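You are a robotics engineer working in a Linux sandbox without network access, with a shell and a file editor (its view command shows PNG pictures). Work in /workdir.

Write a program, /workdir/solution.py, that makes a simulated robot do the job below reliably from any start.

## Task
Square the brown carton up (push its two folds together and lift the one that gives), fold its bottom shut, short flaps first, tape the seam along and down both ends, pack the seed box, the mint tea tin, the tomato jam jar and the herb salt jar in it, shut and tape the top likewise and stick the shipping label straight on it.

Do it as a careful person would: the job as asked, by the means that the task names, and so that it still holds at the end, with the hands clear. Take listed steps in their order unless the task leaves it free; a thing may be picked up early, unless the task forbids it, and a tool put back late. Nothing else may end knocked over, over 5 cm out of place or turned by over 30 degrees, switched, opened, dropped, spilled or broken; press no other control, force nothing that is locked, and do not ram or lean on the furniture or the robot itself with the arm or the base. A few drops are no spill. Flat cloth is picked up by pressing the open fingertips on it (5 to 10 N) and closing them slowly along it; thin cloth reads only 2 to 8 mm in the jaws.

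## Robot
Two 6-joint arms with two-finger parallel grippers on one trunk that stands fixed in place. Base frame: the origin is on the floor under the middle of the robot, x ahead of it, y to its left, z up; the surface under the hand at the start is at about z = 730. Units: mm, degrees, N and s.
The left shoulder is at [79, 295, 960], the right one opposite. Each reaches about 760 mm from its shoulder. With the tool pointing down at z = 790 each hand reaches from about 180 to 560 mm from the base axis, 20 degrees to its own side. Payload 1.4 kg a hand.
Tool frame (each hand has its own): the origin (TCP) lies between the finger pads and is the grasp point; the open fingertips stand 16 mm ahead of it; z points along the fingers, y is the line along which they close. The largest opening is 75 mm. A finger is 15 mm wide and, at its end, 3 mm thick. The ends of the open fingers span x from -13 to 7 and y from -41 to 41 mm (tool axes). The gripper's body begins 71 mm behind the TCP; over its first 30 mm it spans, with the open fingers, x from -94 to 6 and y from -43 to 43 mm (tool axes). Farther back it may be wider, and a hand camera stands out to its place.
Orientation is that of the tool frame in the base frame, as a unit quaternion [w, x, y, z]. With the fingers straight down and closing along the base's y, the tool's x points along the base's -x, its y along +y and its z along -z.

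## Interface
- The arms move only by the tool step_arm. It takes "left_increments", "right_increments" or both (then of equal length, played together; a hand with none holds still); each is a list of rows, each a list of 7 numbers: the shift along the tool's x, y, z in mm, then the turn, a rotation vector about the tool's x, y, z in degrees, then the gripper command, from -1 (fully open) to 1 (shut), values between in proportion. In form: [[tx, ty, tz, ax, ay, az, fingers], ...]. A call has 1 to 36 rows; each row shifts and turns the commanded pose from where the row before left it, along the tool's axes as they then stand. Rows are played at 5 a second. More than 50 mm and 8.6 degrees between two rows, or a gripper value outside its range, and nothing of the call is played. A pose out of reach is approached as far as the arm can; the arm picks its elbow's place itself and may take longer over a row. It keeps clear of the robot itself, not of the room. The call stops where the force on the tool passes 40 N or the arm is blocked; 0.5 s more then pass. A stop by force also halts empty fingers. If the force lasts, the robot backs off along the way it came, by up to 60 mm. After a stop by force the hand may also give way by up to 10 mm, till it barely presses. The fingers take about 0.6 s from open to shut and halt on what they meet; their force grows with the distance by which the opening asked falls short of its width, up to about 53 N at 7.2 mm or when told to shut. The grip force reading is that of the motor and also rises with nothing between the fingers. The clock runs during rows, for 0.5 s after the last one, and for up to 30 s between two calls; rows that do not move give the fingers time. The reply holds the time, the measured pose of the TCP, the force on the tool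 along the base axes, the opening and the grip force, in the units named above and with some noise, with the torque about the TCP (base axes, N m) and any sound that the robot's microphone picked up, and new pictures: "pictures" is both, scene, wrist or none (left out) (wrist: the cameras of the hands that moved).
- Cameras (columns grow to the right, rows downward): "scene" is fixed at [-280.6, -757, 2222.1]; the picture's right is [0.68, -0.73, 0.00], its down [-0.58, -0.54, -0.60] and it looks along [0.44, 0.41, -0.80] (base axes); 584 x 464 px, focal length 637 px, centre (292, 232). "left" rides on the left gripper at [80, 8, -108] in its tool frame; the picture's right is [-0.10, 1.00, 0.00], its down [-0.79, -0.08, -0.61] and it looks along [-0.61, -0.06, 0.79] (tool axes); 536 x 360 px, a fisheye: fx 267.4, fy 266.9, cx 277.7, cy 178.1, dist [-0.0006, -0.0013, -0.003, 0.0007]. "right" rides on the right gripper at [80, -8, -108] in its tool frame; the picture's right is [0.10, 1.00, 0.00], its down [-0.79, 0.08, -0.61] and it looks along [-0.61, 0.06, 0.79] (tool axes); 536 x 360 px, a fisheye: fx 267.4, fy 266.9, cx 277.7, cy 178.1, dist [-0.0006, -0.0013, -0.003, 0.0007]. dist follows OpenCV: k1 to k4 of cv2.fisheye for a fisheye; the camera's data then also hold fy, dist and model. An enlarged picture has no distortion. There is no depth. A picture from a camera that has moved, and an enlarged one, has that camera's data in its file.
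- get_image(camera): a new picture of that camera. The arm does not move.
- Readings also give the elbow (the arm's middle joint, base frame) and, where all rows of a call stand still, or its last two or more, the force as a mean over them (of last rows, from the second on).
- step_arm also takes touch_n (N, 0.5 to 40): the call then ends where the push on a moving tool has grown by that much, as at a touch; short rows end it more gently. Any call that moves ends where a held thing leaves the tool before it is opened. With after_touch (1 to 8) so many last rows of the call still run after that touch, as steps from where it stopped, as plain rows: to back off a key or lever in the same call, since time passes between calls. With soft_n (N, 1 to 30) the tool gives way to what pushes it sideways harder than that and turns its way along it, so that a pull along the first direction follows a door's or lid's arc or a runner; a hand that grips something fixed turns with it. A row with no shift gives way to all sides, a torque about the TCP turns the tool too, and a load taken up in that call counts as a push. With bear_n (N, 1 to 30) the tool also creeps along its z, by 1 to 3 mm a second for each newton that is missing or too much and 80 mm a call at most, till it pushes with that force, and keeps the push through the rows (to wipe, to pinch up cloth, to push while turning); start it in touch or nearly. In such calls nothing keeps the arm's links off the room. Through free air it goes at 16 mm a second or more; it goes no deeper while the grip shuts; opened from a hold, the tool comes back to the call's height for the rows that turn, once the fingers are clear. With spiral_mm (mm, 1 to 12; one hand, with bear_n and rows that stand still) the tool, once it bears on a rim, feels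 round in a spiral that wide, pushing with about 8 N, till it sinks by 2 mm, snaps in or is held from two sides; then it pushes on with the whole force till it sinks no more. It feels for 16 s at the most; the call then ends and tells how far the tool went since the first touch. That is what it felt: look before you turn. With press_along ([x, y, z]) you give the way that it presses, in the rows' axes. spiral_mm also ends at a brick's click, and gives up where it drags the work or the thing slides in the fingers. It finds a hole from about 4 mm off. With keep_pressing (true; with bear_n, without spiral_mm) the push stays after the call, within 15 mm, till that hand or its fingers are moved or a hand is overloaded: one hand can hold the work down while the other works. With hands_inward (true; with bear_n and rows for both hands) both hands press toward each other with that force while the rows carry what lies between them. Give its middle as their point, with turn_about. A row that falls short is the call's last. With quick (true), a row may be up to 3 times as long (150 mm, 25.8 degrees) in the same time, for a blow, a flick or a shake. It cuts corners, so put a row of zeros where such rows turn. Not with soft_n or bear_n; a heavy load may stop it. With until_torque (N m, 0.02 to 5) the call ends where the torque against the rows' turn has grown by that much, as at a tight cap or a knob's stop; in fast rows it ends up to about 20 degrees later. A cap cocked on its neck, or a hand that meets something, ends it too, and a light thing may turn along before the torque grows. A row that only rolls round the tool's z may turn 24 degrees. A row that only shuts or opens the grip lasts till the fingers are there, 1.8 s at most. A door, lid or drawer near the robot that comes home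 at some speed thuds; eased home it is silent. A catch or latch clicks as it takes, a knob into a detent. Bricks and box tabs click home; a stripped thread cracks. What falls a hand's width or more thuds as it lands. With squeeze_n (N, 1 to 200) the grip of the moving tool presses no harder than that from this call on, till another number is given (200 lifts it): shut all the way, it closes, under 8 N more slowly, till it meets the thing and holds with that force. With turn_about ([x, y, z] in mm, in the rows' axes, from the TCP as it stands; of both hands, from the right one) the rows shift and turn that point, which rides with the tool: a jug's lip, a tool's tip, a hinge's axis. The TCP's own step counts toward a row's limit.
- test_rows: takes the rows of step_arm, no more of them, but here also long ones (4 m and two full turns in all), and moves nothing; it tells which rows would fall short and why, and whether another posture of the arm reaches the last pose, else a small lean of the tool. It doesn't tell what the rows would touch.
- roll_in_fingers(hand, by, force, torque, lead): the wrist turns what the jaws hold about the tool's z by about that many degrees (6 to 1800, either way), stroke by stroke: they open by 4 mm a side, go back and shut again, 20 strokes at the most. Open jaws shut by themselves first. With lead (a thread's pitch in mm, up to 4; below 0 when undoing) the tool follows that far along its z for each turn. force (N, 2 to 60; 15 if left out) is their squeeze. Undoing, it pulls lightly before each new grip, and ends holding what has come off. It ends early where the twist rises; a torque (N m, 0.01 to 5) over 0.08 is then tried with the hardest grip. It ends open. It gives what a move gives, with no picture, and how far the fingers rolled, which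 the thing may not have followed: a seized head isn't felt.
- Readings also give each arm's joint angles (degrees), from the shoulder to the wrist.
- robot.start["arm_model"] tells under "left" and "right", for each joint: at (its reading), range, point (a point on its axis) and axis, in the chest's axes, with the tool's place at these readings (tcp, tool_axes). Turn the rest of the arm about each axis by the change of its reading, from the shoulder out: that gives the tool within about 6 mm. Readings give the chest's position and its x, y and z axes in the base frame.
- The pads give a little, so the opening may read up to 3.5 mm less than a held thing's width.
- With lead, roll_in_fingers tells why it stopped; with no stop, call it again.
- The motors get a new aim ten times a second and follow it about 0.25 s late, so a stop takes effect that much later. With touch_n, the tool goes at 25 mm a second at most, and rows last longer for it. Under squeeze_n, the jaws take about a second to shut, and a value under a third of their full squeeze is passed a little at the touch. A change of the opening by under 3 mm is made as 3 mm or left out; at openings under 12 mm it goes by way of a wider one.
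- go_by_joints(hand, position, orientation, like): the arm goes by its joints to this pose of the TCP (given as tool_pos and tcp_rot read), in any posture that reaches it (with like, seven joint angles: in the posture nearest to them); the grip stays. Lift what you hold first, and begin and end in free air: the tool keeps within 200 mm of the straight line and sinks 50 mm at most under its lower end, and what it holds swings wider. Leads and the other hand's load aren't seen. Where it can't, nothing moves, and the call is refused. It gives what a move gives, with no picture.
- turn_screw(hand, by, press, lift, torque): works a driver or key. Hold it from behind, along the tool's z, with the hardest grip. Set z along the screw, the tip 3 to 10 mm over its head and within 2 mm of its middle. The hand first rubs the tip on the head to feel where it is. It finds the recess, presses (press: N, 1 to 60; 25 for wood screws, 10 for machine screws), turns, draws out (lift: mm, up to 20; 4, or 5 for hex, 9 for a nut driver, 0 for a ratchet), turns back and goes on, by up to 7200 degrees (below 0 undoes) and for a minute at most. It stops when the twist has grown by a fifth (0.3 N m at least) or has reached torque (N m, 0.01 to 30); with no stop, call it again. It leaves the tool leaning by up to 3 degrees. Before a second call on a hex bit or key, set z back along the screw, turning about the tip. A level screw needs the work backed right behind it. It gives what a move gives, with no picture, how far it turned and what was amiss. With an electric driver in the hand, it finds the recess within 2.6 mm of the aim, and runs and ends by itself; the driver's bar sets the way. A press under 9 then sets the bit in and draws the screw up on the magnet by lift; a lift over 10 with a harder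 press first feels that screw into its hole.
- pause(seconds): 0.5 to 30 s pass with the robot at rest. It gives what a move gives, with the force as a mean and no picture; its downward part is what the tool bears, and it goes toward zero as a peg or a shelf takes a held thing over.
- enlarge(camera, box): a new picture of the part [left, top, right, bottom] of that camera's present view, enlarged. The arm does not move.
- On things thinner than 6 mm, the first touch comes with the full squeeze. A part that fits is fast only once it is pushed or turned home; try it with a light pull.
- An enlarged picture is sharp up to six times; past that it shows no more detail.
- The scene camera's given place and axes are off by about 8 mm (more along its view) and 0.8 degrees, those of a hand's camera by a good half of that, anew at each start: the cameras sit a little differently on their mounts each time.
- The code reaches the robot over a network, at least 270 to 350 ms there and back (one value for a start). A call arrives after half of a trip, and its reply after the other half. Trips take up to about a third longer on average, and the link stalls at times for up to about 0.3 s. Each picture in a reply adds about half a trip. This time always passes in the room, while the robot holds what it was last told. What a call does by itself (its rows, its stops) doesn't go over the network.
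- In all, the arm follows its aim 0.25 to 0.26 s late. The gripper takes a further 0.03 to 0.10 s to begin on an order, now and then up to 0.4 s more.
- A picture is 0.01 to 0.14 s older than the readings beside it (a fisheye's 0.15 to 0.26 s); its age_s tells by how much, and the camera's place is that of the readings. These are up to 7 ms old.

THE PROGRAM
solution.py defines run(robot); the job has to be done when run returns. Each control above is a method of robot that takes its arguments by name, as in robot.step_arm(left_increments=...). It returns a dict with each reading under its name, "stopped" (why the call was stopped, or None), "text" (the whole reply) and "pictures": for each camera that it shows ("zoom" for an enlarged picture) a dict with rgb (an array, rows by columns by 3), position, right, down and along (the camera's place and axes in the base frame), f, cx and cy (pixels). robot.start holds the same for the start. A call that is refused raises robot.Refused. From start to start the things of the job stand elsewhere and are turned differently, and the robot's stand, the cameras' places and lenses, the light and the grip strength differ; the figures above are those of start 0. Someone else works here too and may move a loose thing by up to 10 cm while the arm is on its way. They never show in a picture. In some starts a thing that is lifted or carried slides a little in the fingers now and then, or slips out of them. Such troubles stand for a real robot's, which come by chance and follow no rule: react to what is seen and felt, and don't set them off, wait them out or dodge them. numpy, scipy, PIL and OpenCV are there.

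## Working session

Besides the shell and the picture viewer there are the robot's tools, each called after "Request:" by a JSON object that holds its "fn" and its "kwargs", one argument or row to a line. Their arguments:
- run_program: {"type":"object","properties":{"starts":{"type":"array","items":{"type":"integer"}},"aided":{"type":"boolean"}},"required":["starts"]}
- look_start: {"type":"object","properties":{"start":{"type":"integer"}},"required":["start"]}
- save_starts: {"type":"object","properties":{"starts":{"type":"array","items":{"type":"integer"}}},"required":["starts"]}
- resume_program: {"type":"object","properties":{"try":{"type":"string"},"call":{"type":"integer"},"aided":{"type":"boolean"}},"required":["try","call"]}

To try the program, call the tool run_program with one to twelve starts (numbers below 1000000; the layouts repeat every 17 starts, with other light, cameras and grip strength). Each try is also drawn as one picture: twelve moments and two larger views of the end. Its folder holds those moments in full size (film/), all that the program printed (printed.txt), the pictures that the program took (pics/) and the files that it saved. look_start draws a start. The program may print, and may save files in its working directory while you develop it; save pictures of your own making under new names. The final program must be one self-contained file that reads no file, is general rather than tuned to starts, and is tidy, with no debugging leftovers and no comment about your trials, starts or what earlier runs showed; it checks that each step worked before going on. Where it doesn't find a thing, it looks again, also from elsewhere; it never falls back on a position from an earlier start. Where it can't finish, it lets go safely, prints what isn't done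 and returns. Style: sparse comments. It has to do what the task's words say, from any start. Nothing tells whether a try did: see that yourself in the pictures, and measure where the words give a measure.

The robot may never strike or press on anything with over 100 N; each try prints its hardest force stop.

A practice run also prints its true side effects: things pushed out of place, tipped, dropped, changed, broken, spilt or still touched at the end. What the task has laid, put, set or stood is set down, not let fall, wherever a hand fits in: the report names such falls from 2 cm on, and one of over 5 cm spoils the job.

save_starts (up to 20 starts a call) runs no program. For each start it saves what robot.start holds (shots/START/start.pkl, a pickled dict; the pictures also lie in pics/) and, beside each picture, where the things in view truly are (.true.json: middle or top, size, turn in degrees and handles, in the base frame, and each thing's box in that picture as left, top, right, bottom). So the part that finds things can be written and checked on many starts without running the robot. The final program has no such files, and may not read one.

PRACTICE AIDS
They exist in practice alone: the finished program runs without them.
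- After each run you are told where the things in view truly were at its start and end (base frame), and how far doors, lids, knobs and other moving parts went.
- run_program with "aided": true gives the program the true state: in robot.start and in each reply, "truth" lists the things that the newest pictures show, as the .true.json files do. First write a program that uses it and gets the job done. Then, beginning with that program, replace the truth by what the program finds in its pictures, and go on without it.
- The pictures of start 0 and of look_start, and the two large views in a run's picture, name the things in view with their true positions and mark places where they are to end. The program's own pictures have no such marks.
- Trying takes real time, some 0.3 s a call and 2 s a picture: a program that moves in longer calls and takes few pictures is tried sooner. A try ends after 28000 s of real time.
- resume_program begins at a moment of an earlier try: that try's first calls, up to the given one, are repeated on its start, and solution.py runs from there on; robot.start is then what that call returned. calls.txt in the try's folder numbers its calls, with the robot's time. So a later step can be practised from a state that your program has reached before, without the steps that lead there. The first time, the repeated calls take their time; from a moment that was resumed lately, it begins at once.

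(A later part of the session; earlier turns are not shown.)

View /tmp/inside.png

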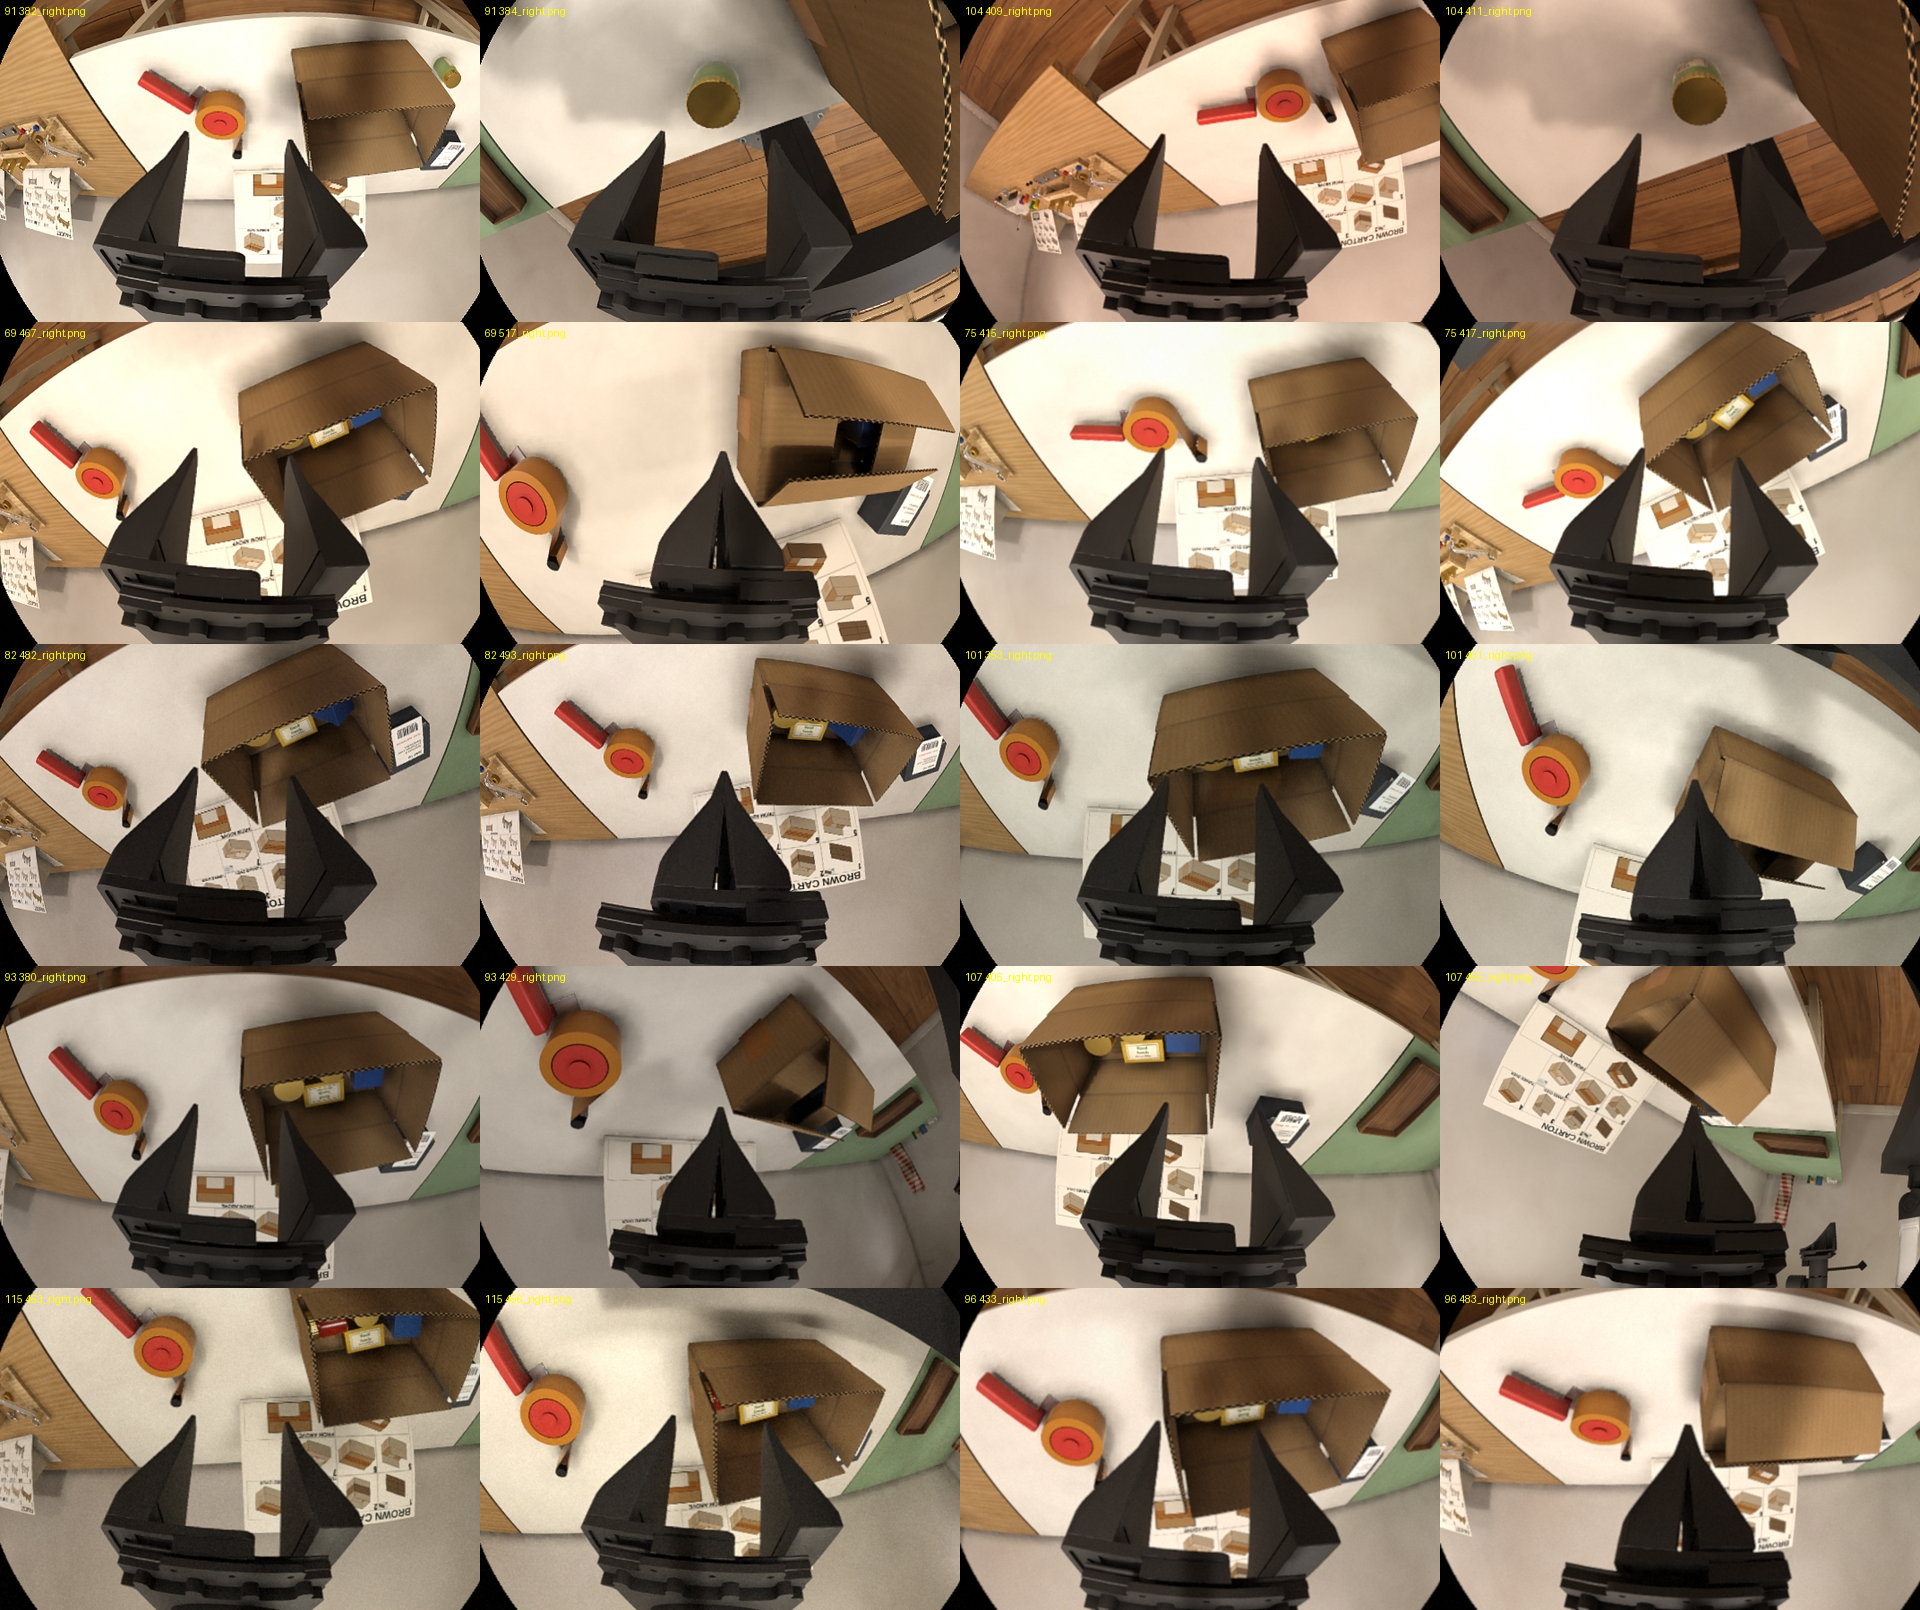

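View /tmp/bottom.png

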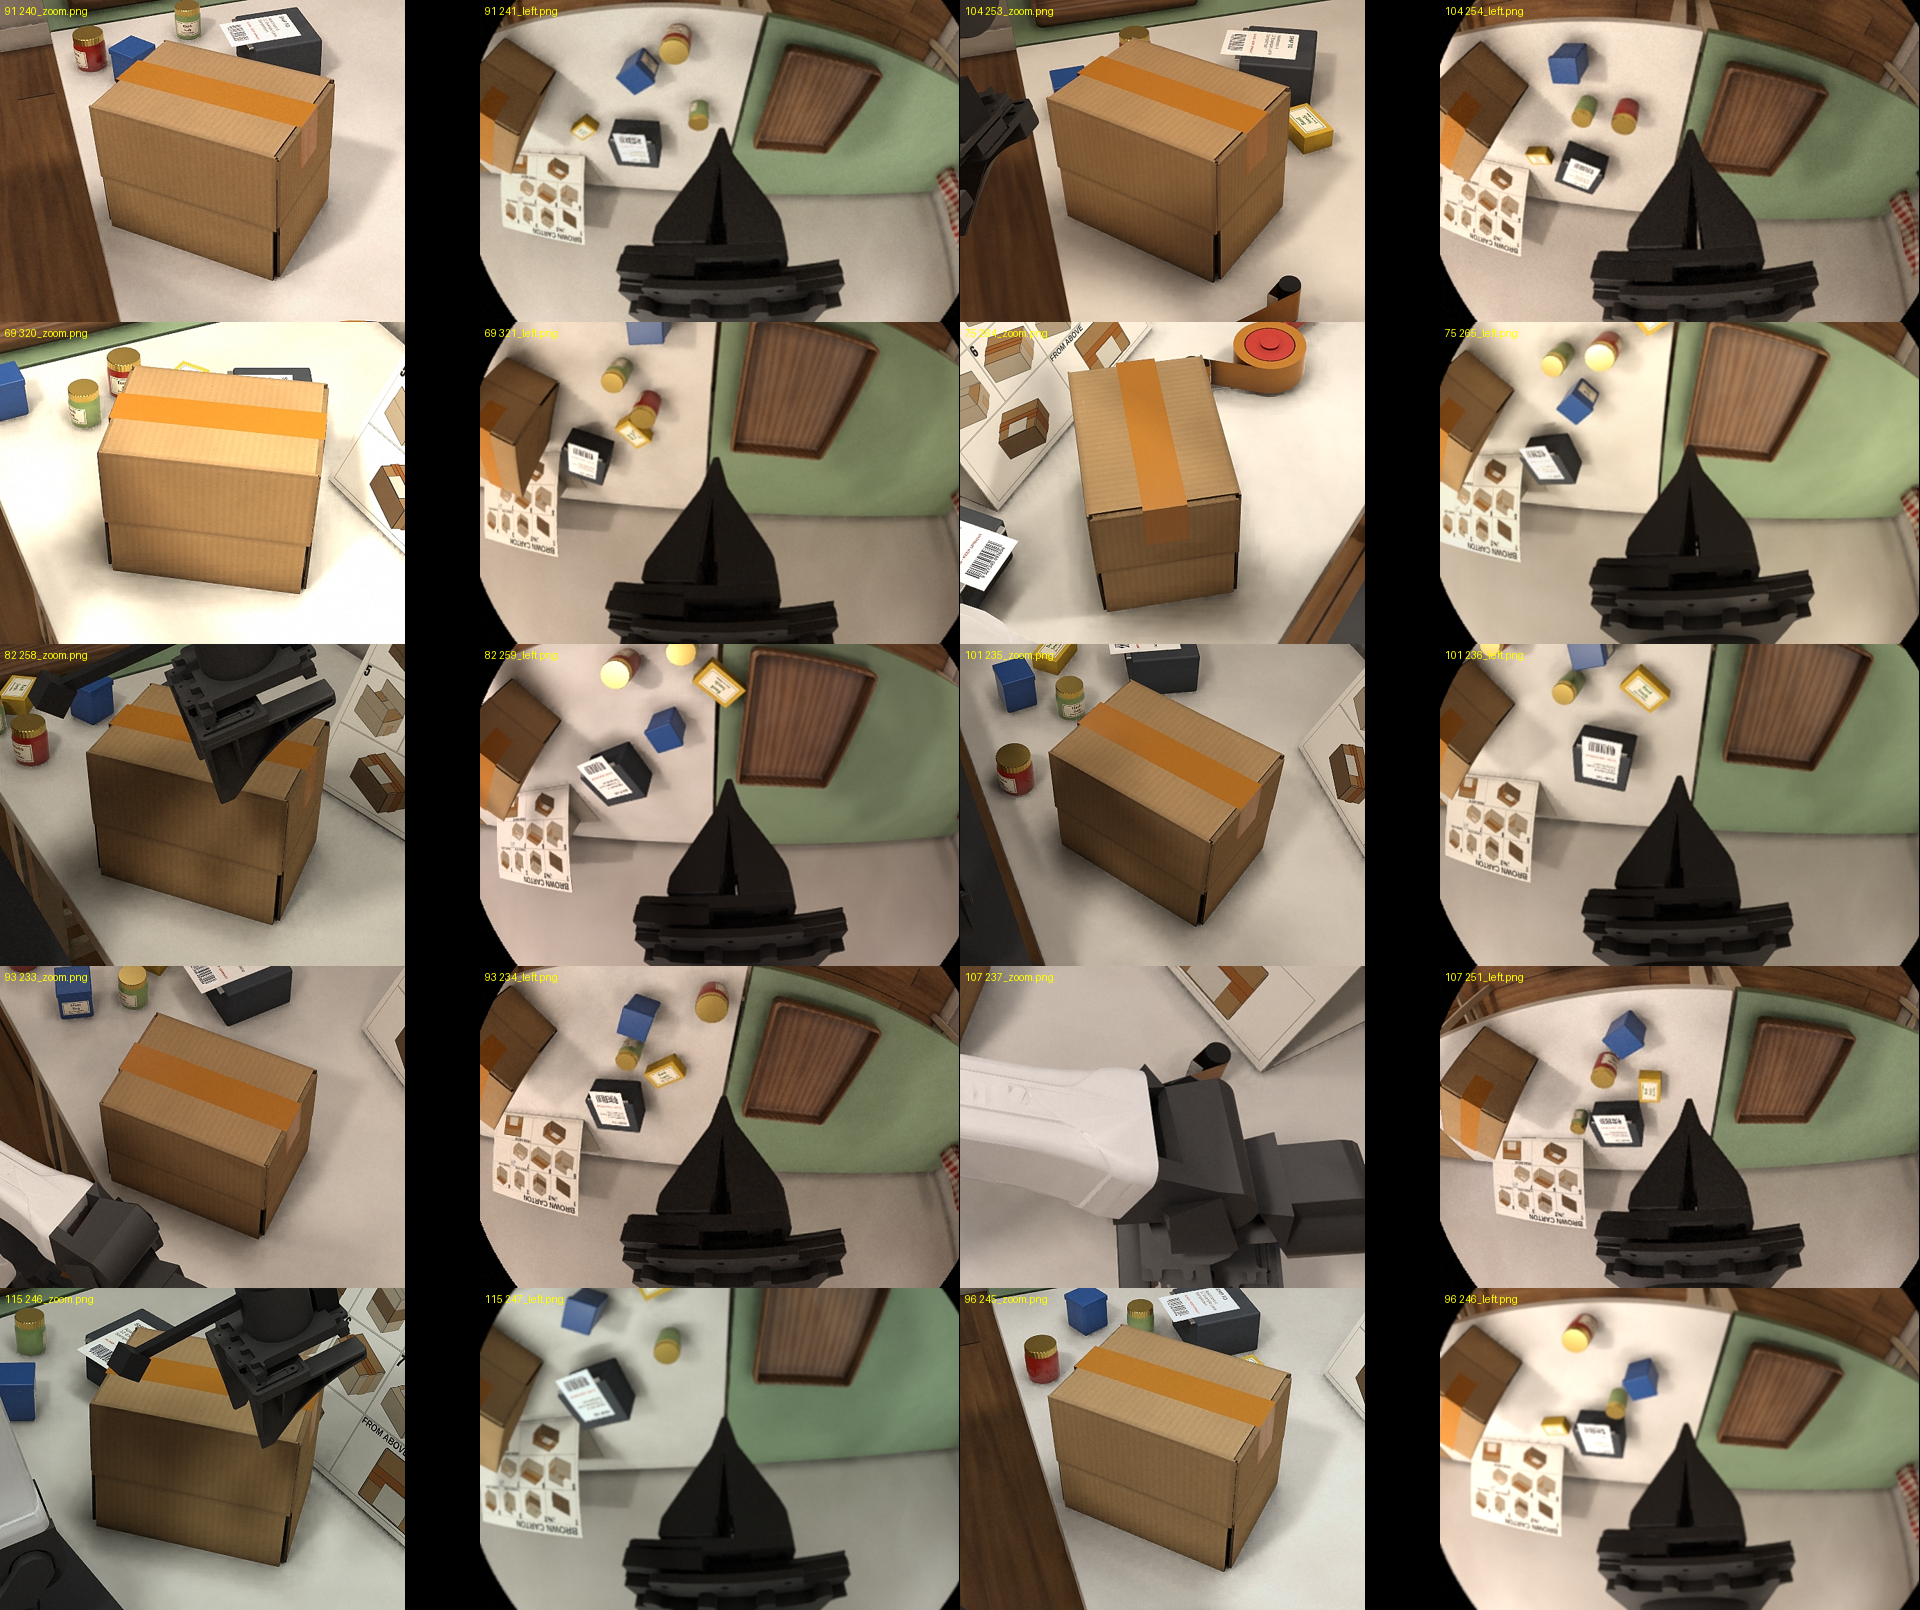

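View /tmp/zooms1.png

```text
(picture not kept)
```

```bash
cd /workdir; python3 - <<'E'
from PIL import Image, ImageDraw
import glob
W=Image.new('RGB',(3*640,3*430))
k=0
def put(f,s):
    global k
    im=Image.open(f).convert('RGB'); im=im.resize((int(im.width*min(640/im.width,430/im.height)),int(im.height*min(640/im.width,430/im.height))),Image.LANCZOS)
    ImageDraw.Draw(im).text((5,5),f'{s} {f.split("/")[-1]}',fill=(255,255,0))
    W.paste(im,((k%3)*640,(k//3)*430)); k+=1
for s,z in {91:396,104:422}.items():
    for f in sorted(f for f in glob.glob(f'runs/074_start{s}/pics/*_right.png') if int(f.split('/')[-1][:3])>z)[:2]: put(f,s)
put('runs/074_start115/pics/410_zoom.png',115)
put('runs/074_start115/pics/453_right.png',115)
put('runs/074_start107/pics/250_zoom.png',107)
put('runs/074_start69/pics/273_zoom.png',69)
put('runs/074_start72/pics/307_zoom.png',72)
W.save('/tmp/more.png')
E
cat src/h_items.py | head -150
```

```text
# ---------------------------------------------------------------- the items

UNDER = block((0, 1500), (-1000, 1000), (600, TABLE - 9))
FLOOR = TABLE + 2 * CARD
TILTS = (0, 10, -10, 22, -18, 35, -26, 45, 53)

# Where the items go in the carton, and by how much they may lean outwards as they are set down on an edge.
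SLOTS = {SEED: ((46,), (0,), (20, 24)), TIN: ((-6, 2, -14), (69,), (0, 8, 14)), JAM: ((-6, 2, -14), (-70,), (0, 8, 14)), SALT: ((-14,), (0, 6, -6), (0, 6))}
BESIDE = (-20, 195, 0)  # where both hands reach an item, in the carton's frame
Transfer = namedtuple('Transfer', 'ease hand tilt z pick put level pick_ease', defaults=[None] * 7)


def size_of(parts):
    return np.ptp(corners_of(parts), axis=0)


def bearing_of(hand, place):
    return np.degrees(np.arctan2(place[1] - 300 * SIDE[hand], place[0] - 60))


def grip_azimuths(parts, yaw):
    """The directions in which the hand may lean with its jaws across the thing's narrow side."""
    length, width, _ = size_of(parts)
    if len(parts[0].outline) > 4 and abs(parts[0].T[2, 2]) > 0.9:
        return list(range(0, 360, 15))
    return [yaw + turn for turn in (0, 180) * int(width < length + 3) + (90, 270) * int(length < width + 3)]


def grips(hand, spot, z, tilt, lifts, level=TABLE):
    """Poses over the spot (x, y, azimuth, lean); high up the tool leans outwards, as the wrist must."""
    bearing, lean = bearing_of(hand, spot), sum(spot[3:])
    side = np.sign(sin(bearing - spot[2]))
    T = frame(*spot[:3], level) @ pose(-25 * side * Y, rot(X, side * lean)) @ pose((0, 25 * side, z), pointing(0, tilt))
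    return [pose(T[:3, 3] + up * Z, rot(rot(Z, bearing) @ Y, min(lean - max(up - 90, 0) / 7, 0)) @ T[:3, :3]) for up in lifts]


def lifts_over(level):
    return (0, 20, 45, 75) + (110, 150, 190) * (level > TABLE)


def reaching(hand, C, x, y, azimuth, lean, *grip):
    return grips(hand, (*planar(C @ frame(x, y, azimuth)), lean), *grip)


PACKING = Task([
    Reach('right', lambda C, _: [T for k in ((-6, 69, -90, 8, 56, -18), (-6, -70, 90, 8, 54, -18), (46, 0, 90, 20, 27, 0)) for T in reaching('right', C, *k, (0, 75, 190), FLOOR)], (0,), 60),
    *(Reach(h, lambda C, azimuth, h=h: reaching(h, C, *BESIDE[:2], azimuth, 0, 45, 0, (0, 75)), (0, 45, -45), 75) for h in SIDE), *CARRYING.values(),
], (0, -8, 8), ys=(-119, 255))


class Handling(Planning):
    def free_spots(self, name):
        """Places on bare table with room for an item and for the fingers around it."""
        return self.vacant(self.ground, name, 62)

    def picks(self, name, hand, place, plan, floor=-np.inf):
        shape = self.known[name].parts
        azimuths = sorted(grip_azimuths(shape, place[2]), key=lambda a: abs(wrap(a - bearing_of(hand, place))))
        reach = Reach(hand, lambda _, spot: grips(hand, spot, plan.z, plan.tilt, (0, 35, 75)),
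                      [(*place[:2], a) for a in azimuths], min(size_of(shape)[:2].min() + 20, 75))
        return self.ease(reach, None, self.obstacles(name) + [UNDER], floor)

    def puts(self, name, hand, spots, level):
        """For each way to hold the item, the best of the spots to set it down on."""
        size, parts, plans = size_of(self.known[name].parts), self.obstacles(name) + [UNDER], []
        if level > TABLE:  # more room is kept from the long flaps, whose edges catch the hand
            parts += carton_at(ON_BOTTOM, self.box + (0, 0, 0, 0, 3.5, 0, 3.5, 0))[1::6]
        for k, (z, tilt) in enumerate(itertools.product(np.maximum(size[2] - (14, 8), (22, 27)), TILTS)):
            reach = Reach(hand, lambda _, spot: grips(hand, spot, z, tilt, lifts_over(level), level), spots, size[:2].min() + 7)
            easy, put = self.ease(reach, None, parts, max([p.ease - 3 for p in plans], default=-np.inf) if level > TABLE else 0)
            if put is not None:
                plans.append(Transfer((min(easy, 5.5) if tilt < 40 else min(easy - 0.7, 3)) - 0.04 * k, hand, tilt, z, None, put, level))
        return sorted(plans, key=lambda plan: -plan.ease)

    def with_pick(self, name, plans):
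        best = Transfer(-np.inf)
        for plan in plans:
            if plan.ease > best.ease:
                easy, pick = self.picks(name, plan.hand, self.known[name].place, plan, best.ease)
                best = best if pick is None else plan._replace(ease=min(easy, plan.ease), pick=pick, pick_ease=easy)
        return best

    def find_again(self, name, views, hand):
        """Find a thing at its known place, near it, or else anywhere."""
        old = self.known[name]
        seen = examine(old.parts, old.place, views)
        for sure in (0.42, 0.38):
            if seen.score < sure:
                views = views + self.look(hand, around(old.place, 120, 40) + 30 * Z, 2, (260, 380), 0.3)
                seen = max(examine(old.parts, old.place, views), self.search(name, views, around(old.place, 150), True), key=lambda s: s.score)
        return self.note(name, seen) if seen.score > 0.27 else self.seek(name, views, True)

    def transfer(self, name, plan):
        """Carry an item as planned; False if it is not where the plan took it to be."""
        hand, arm, old = plan.hand, self.arms[plan.hand], self.known[name]
        size, width = size_of(old.parts), size_of(old.parts)[:2].min()
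        self.park(OTHER[hand])
        self.travel(hand, grips(hand, plan.pick, plan.z, plan.tilt, [75])[0], min(width + 20, 75), hold=2)
        self.find_again(name, [self.view(hand)], hand)
        seen = self.known[name]
        azimuth = min(grip_azimuths(seen.parts, seen.place[2]), key=lambda a: abs(wrap(a - plan.pick[2])))
        moved = distance((*seen.place[:2], wrap(azimuth - plan.pick[2])), (*plan.pick[:2], 0))
        if seen.parts is not old.parts or moved > 20 or self.picks(name, hand, seen.place, plan)[0] < min(plan.ease, 1) - 1.5:
            return False
        pick = grips(hand, (*seen.place[:2], azimuth), plan.z, plan.tilt, (0, 20, 45, 75))
        put = grips(hand, plan.put, plan.z, plan.tilt, lifts_over(plan.level), plan.level)
        self.come_back(hand, pick[-1])
        self.known[name] = seen._replace(score=0)
        try:
            self.move(**{hand: pick[2::-1]}, mm=14, hold=2)
            self.jaws(hand, 0, hold=4, squeeze_n=35)
        except Trouble:
            self.let_loose(hand, width + 11, pick[-1])
            raise
        high = max(self.tip(hand, 0 * Z)[2] - pick[0][2, 3] - 4, 0)
        pick, put = ([shifted(T, high * Z) for T in poses] for poses in (pick, put))
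        arm.carried = np.array([(*apply(inv(pick[0]), corners_of(self.things.pop(name)).mean(0)), size.max() / 2 + 5)])
        try:
            self.check_grip(hand, width)
            self.move(**{hand: pick[-1]}, mm=15)
            self.set_down(hand, put, width)
        except Slipped:
            self.known[name] = seen._replace(place=vec(*self.tip(hand)[:2], 0), score=0)
            self.let_loose(hand, width, put[-1])
            raise
        except Trouble:
            with suppress(Trouble):
                self.move(**{hand: [T for T in put if T[2, 3] > self.tip(hand, 0 * Z)[2]] or arm.now()}, mm=15)
            with suppress(Trouble):
                self.set_down(hand, pick, width)
            self.let_loose(hand, width, pick[-1])
            raise
        self.known[name] = seen._replace(place=vec(*plan.put[:2], seen.place[2] + plan.put[2] - azimuth))
        self.things[name] = placed(seen.parts, frame(*self.known[name].place, plan.level))
        self.let_loose(hand, width, *put[1:])
        return True

    def set_down(self, hand, poses, width):
        self.travel(hand, poses[-1], hold=1, speed=0.8)
        self.check_grip(hand, width)
        self.move(**{hand: poses[:0:-1]}, mm=12, hold=1)
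        self.move(**{hand: poses[0]}, mm=6, hold=2)
        if self.tip(hand, 0 * Z)[2] > poses[0][2, 3] + 12:
            raise Trouble('the hand does not get down')

    def let_loose(self, hand, width, *way_up):
        self.jaws(hand, min(width + 9, 75))
        self.arms[hand].release()
        if len(way_up) > 1:
            self.move(**{hand: list(way_up)}, mm=18)
```

View /tmp/more.png

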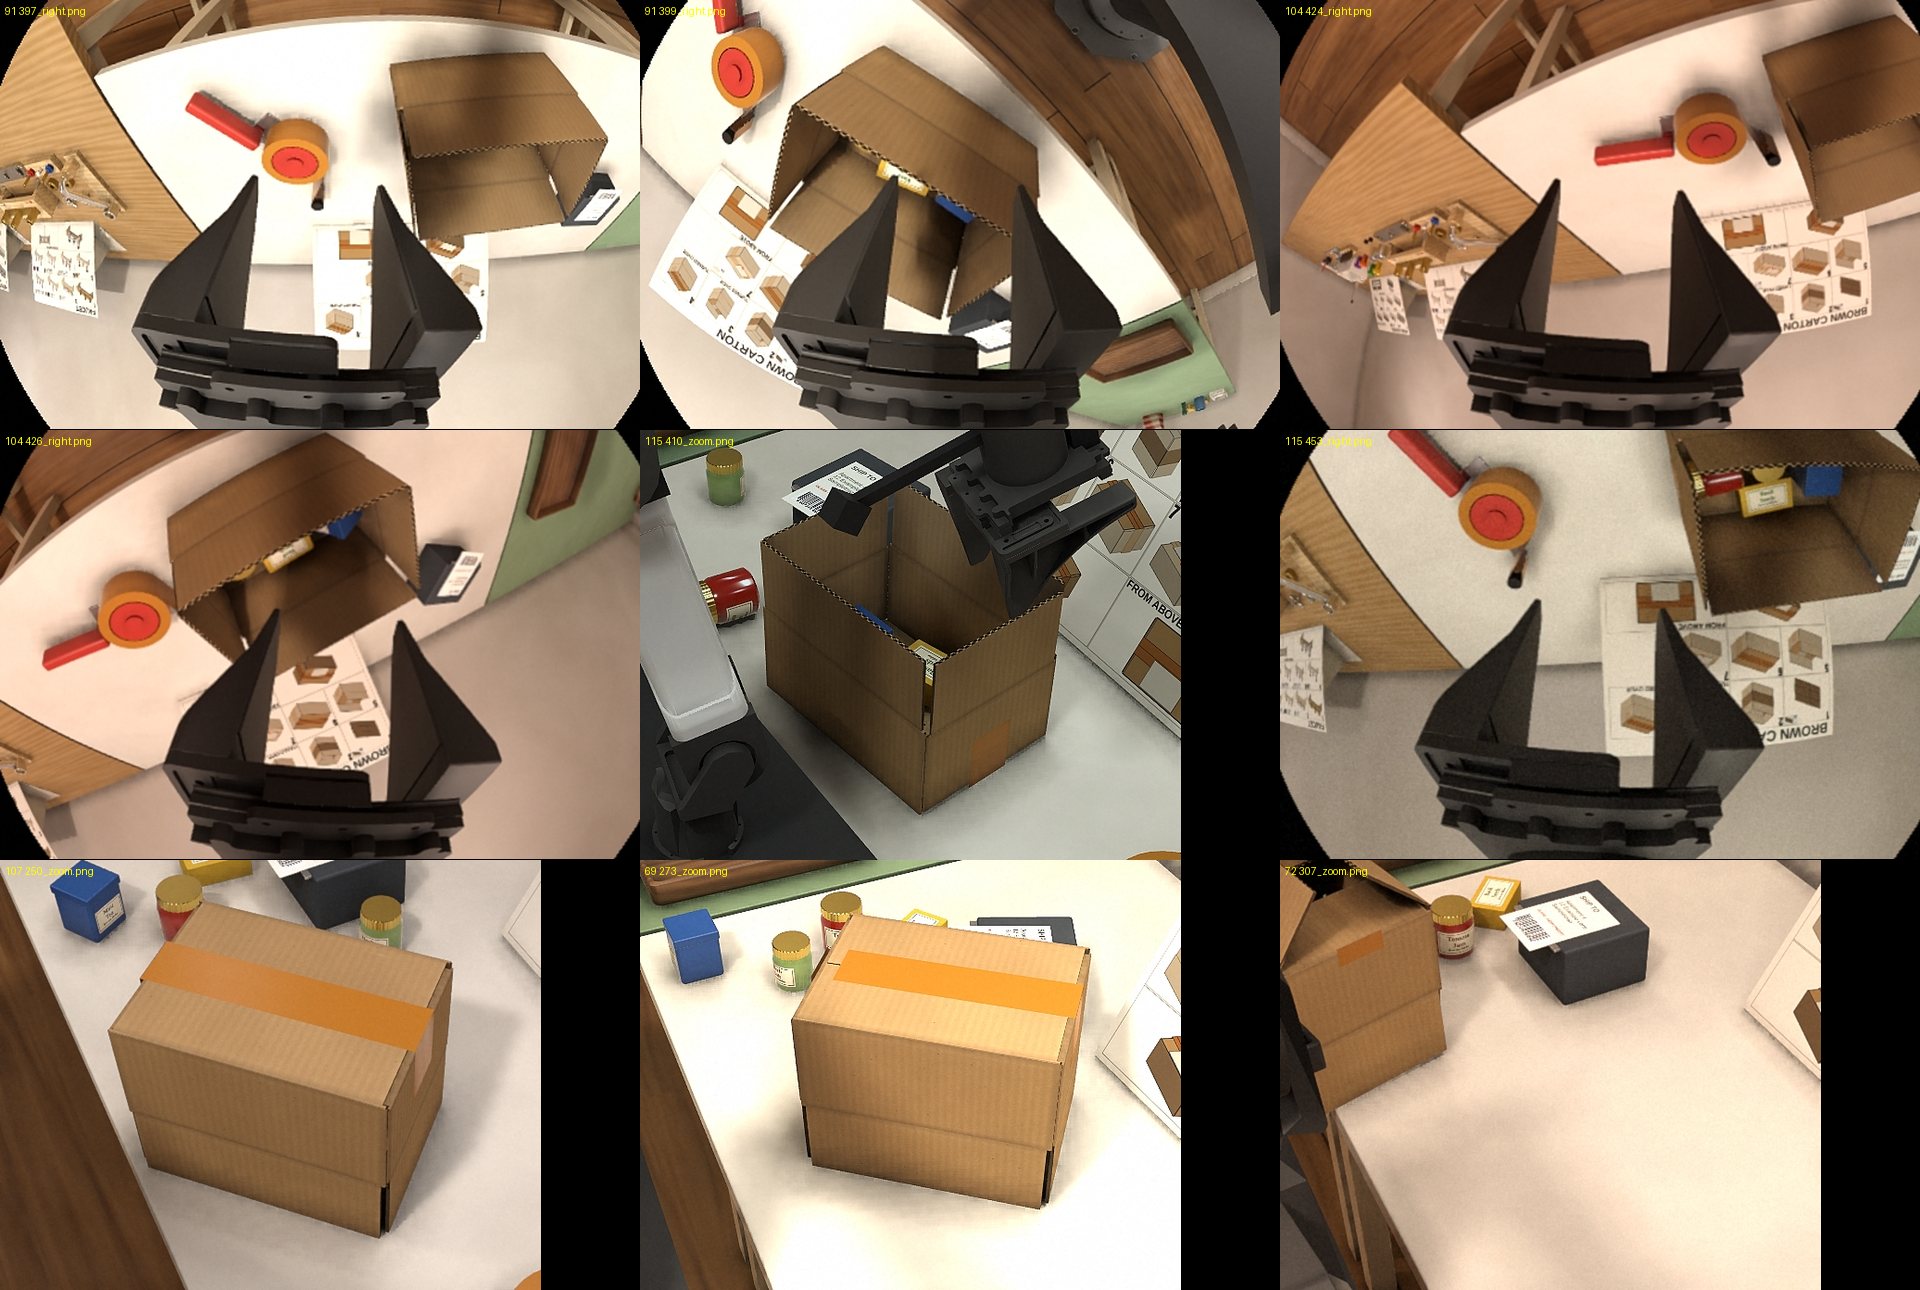

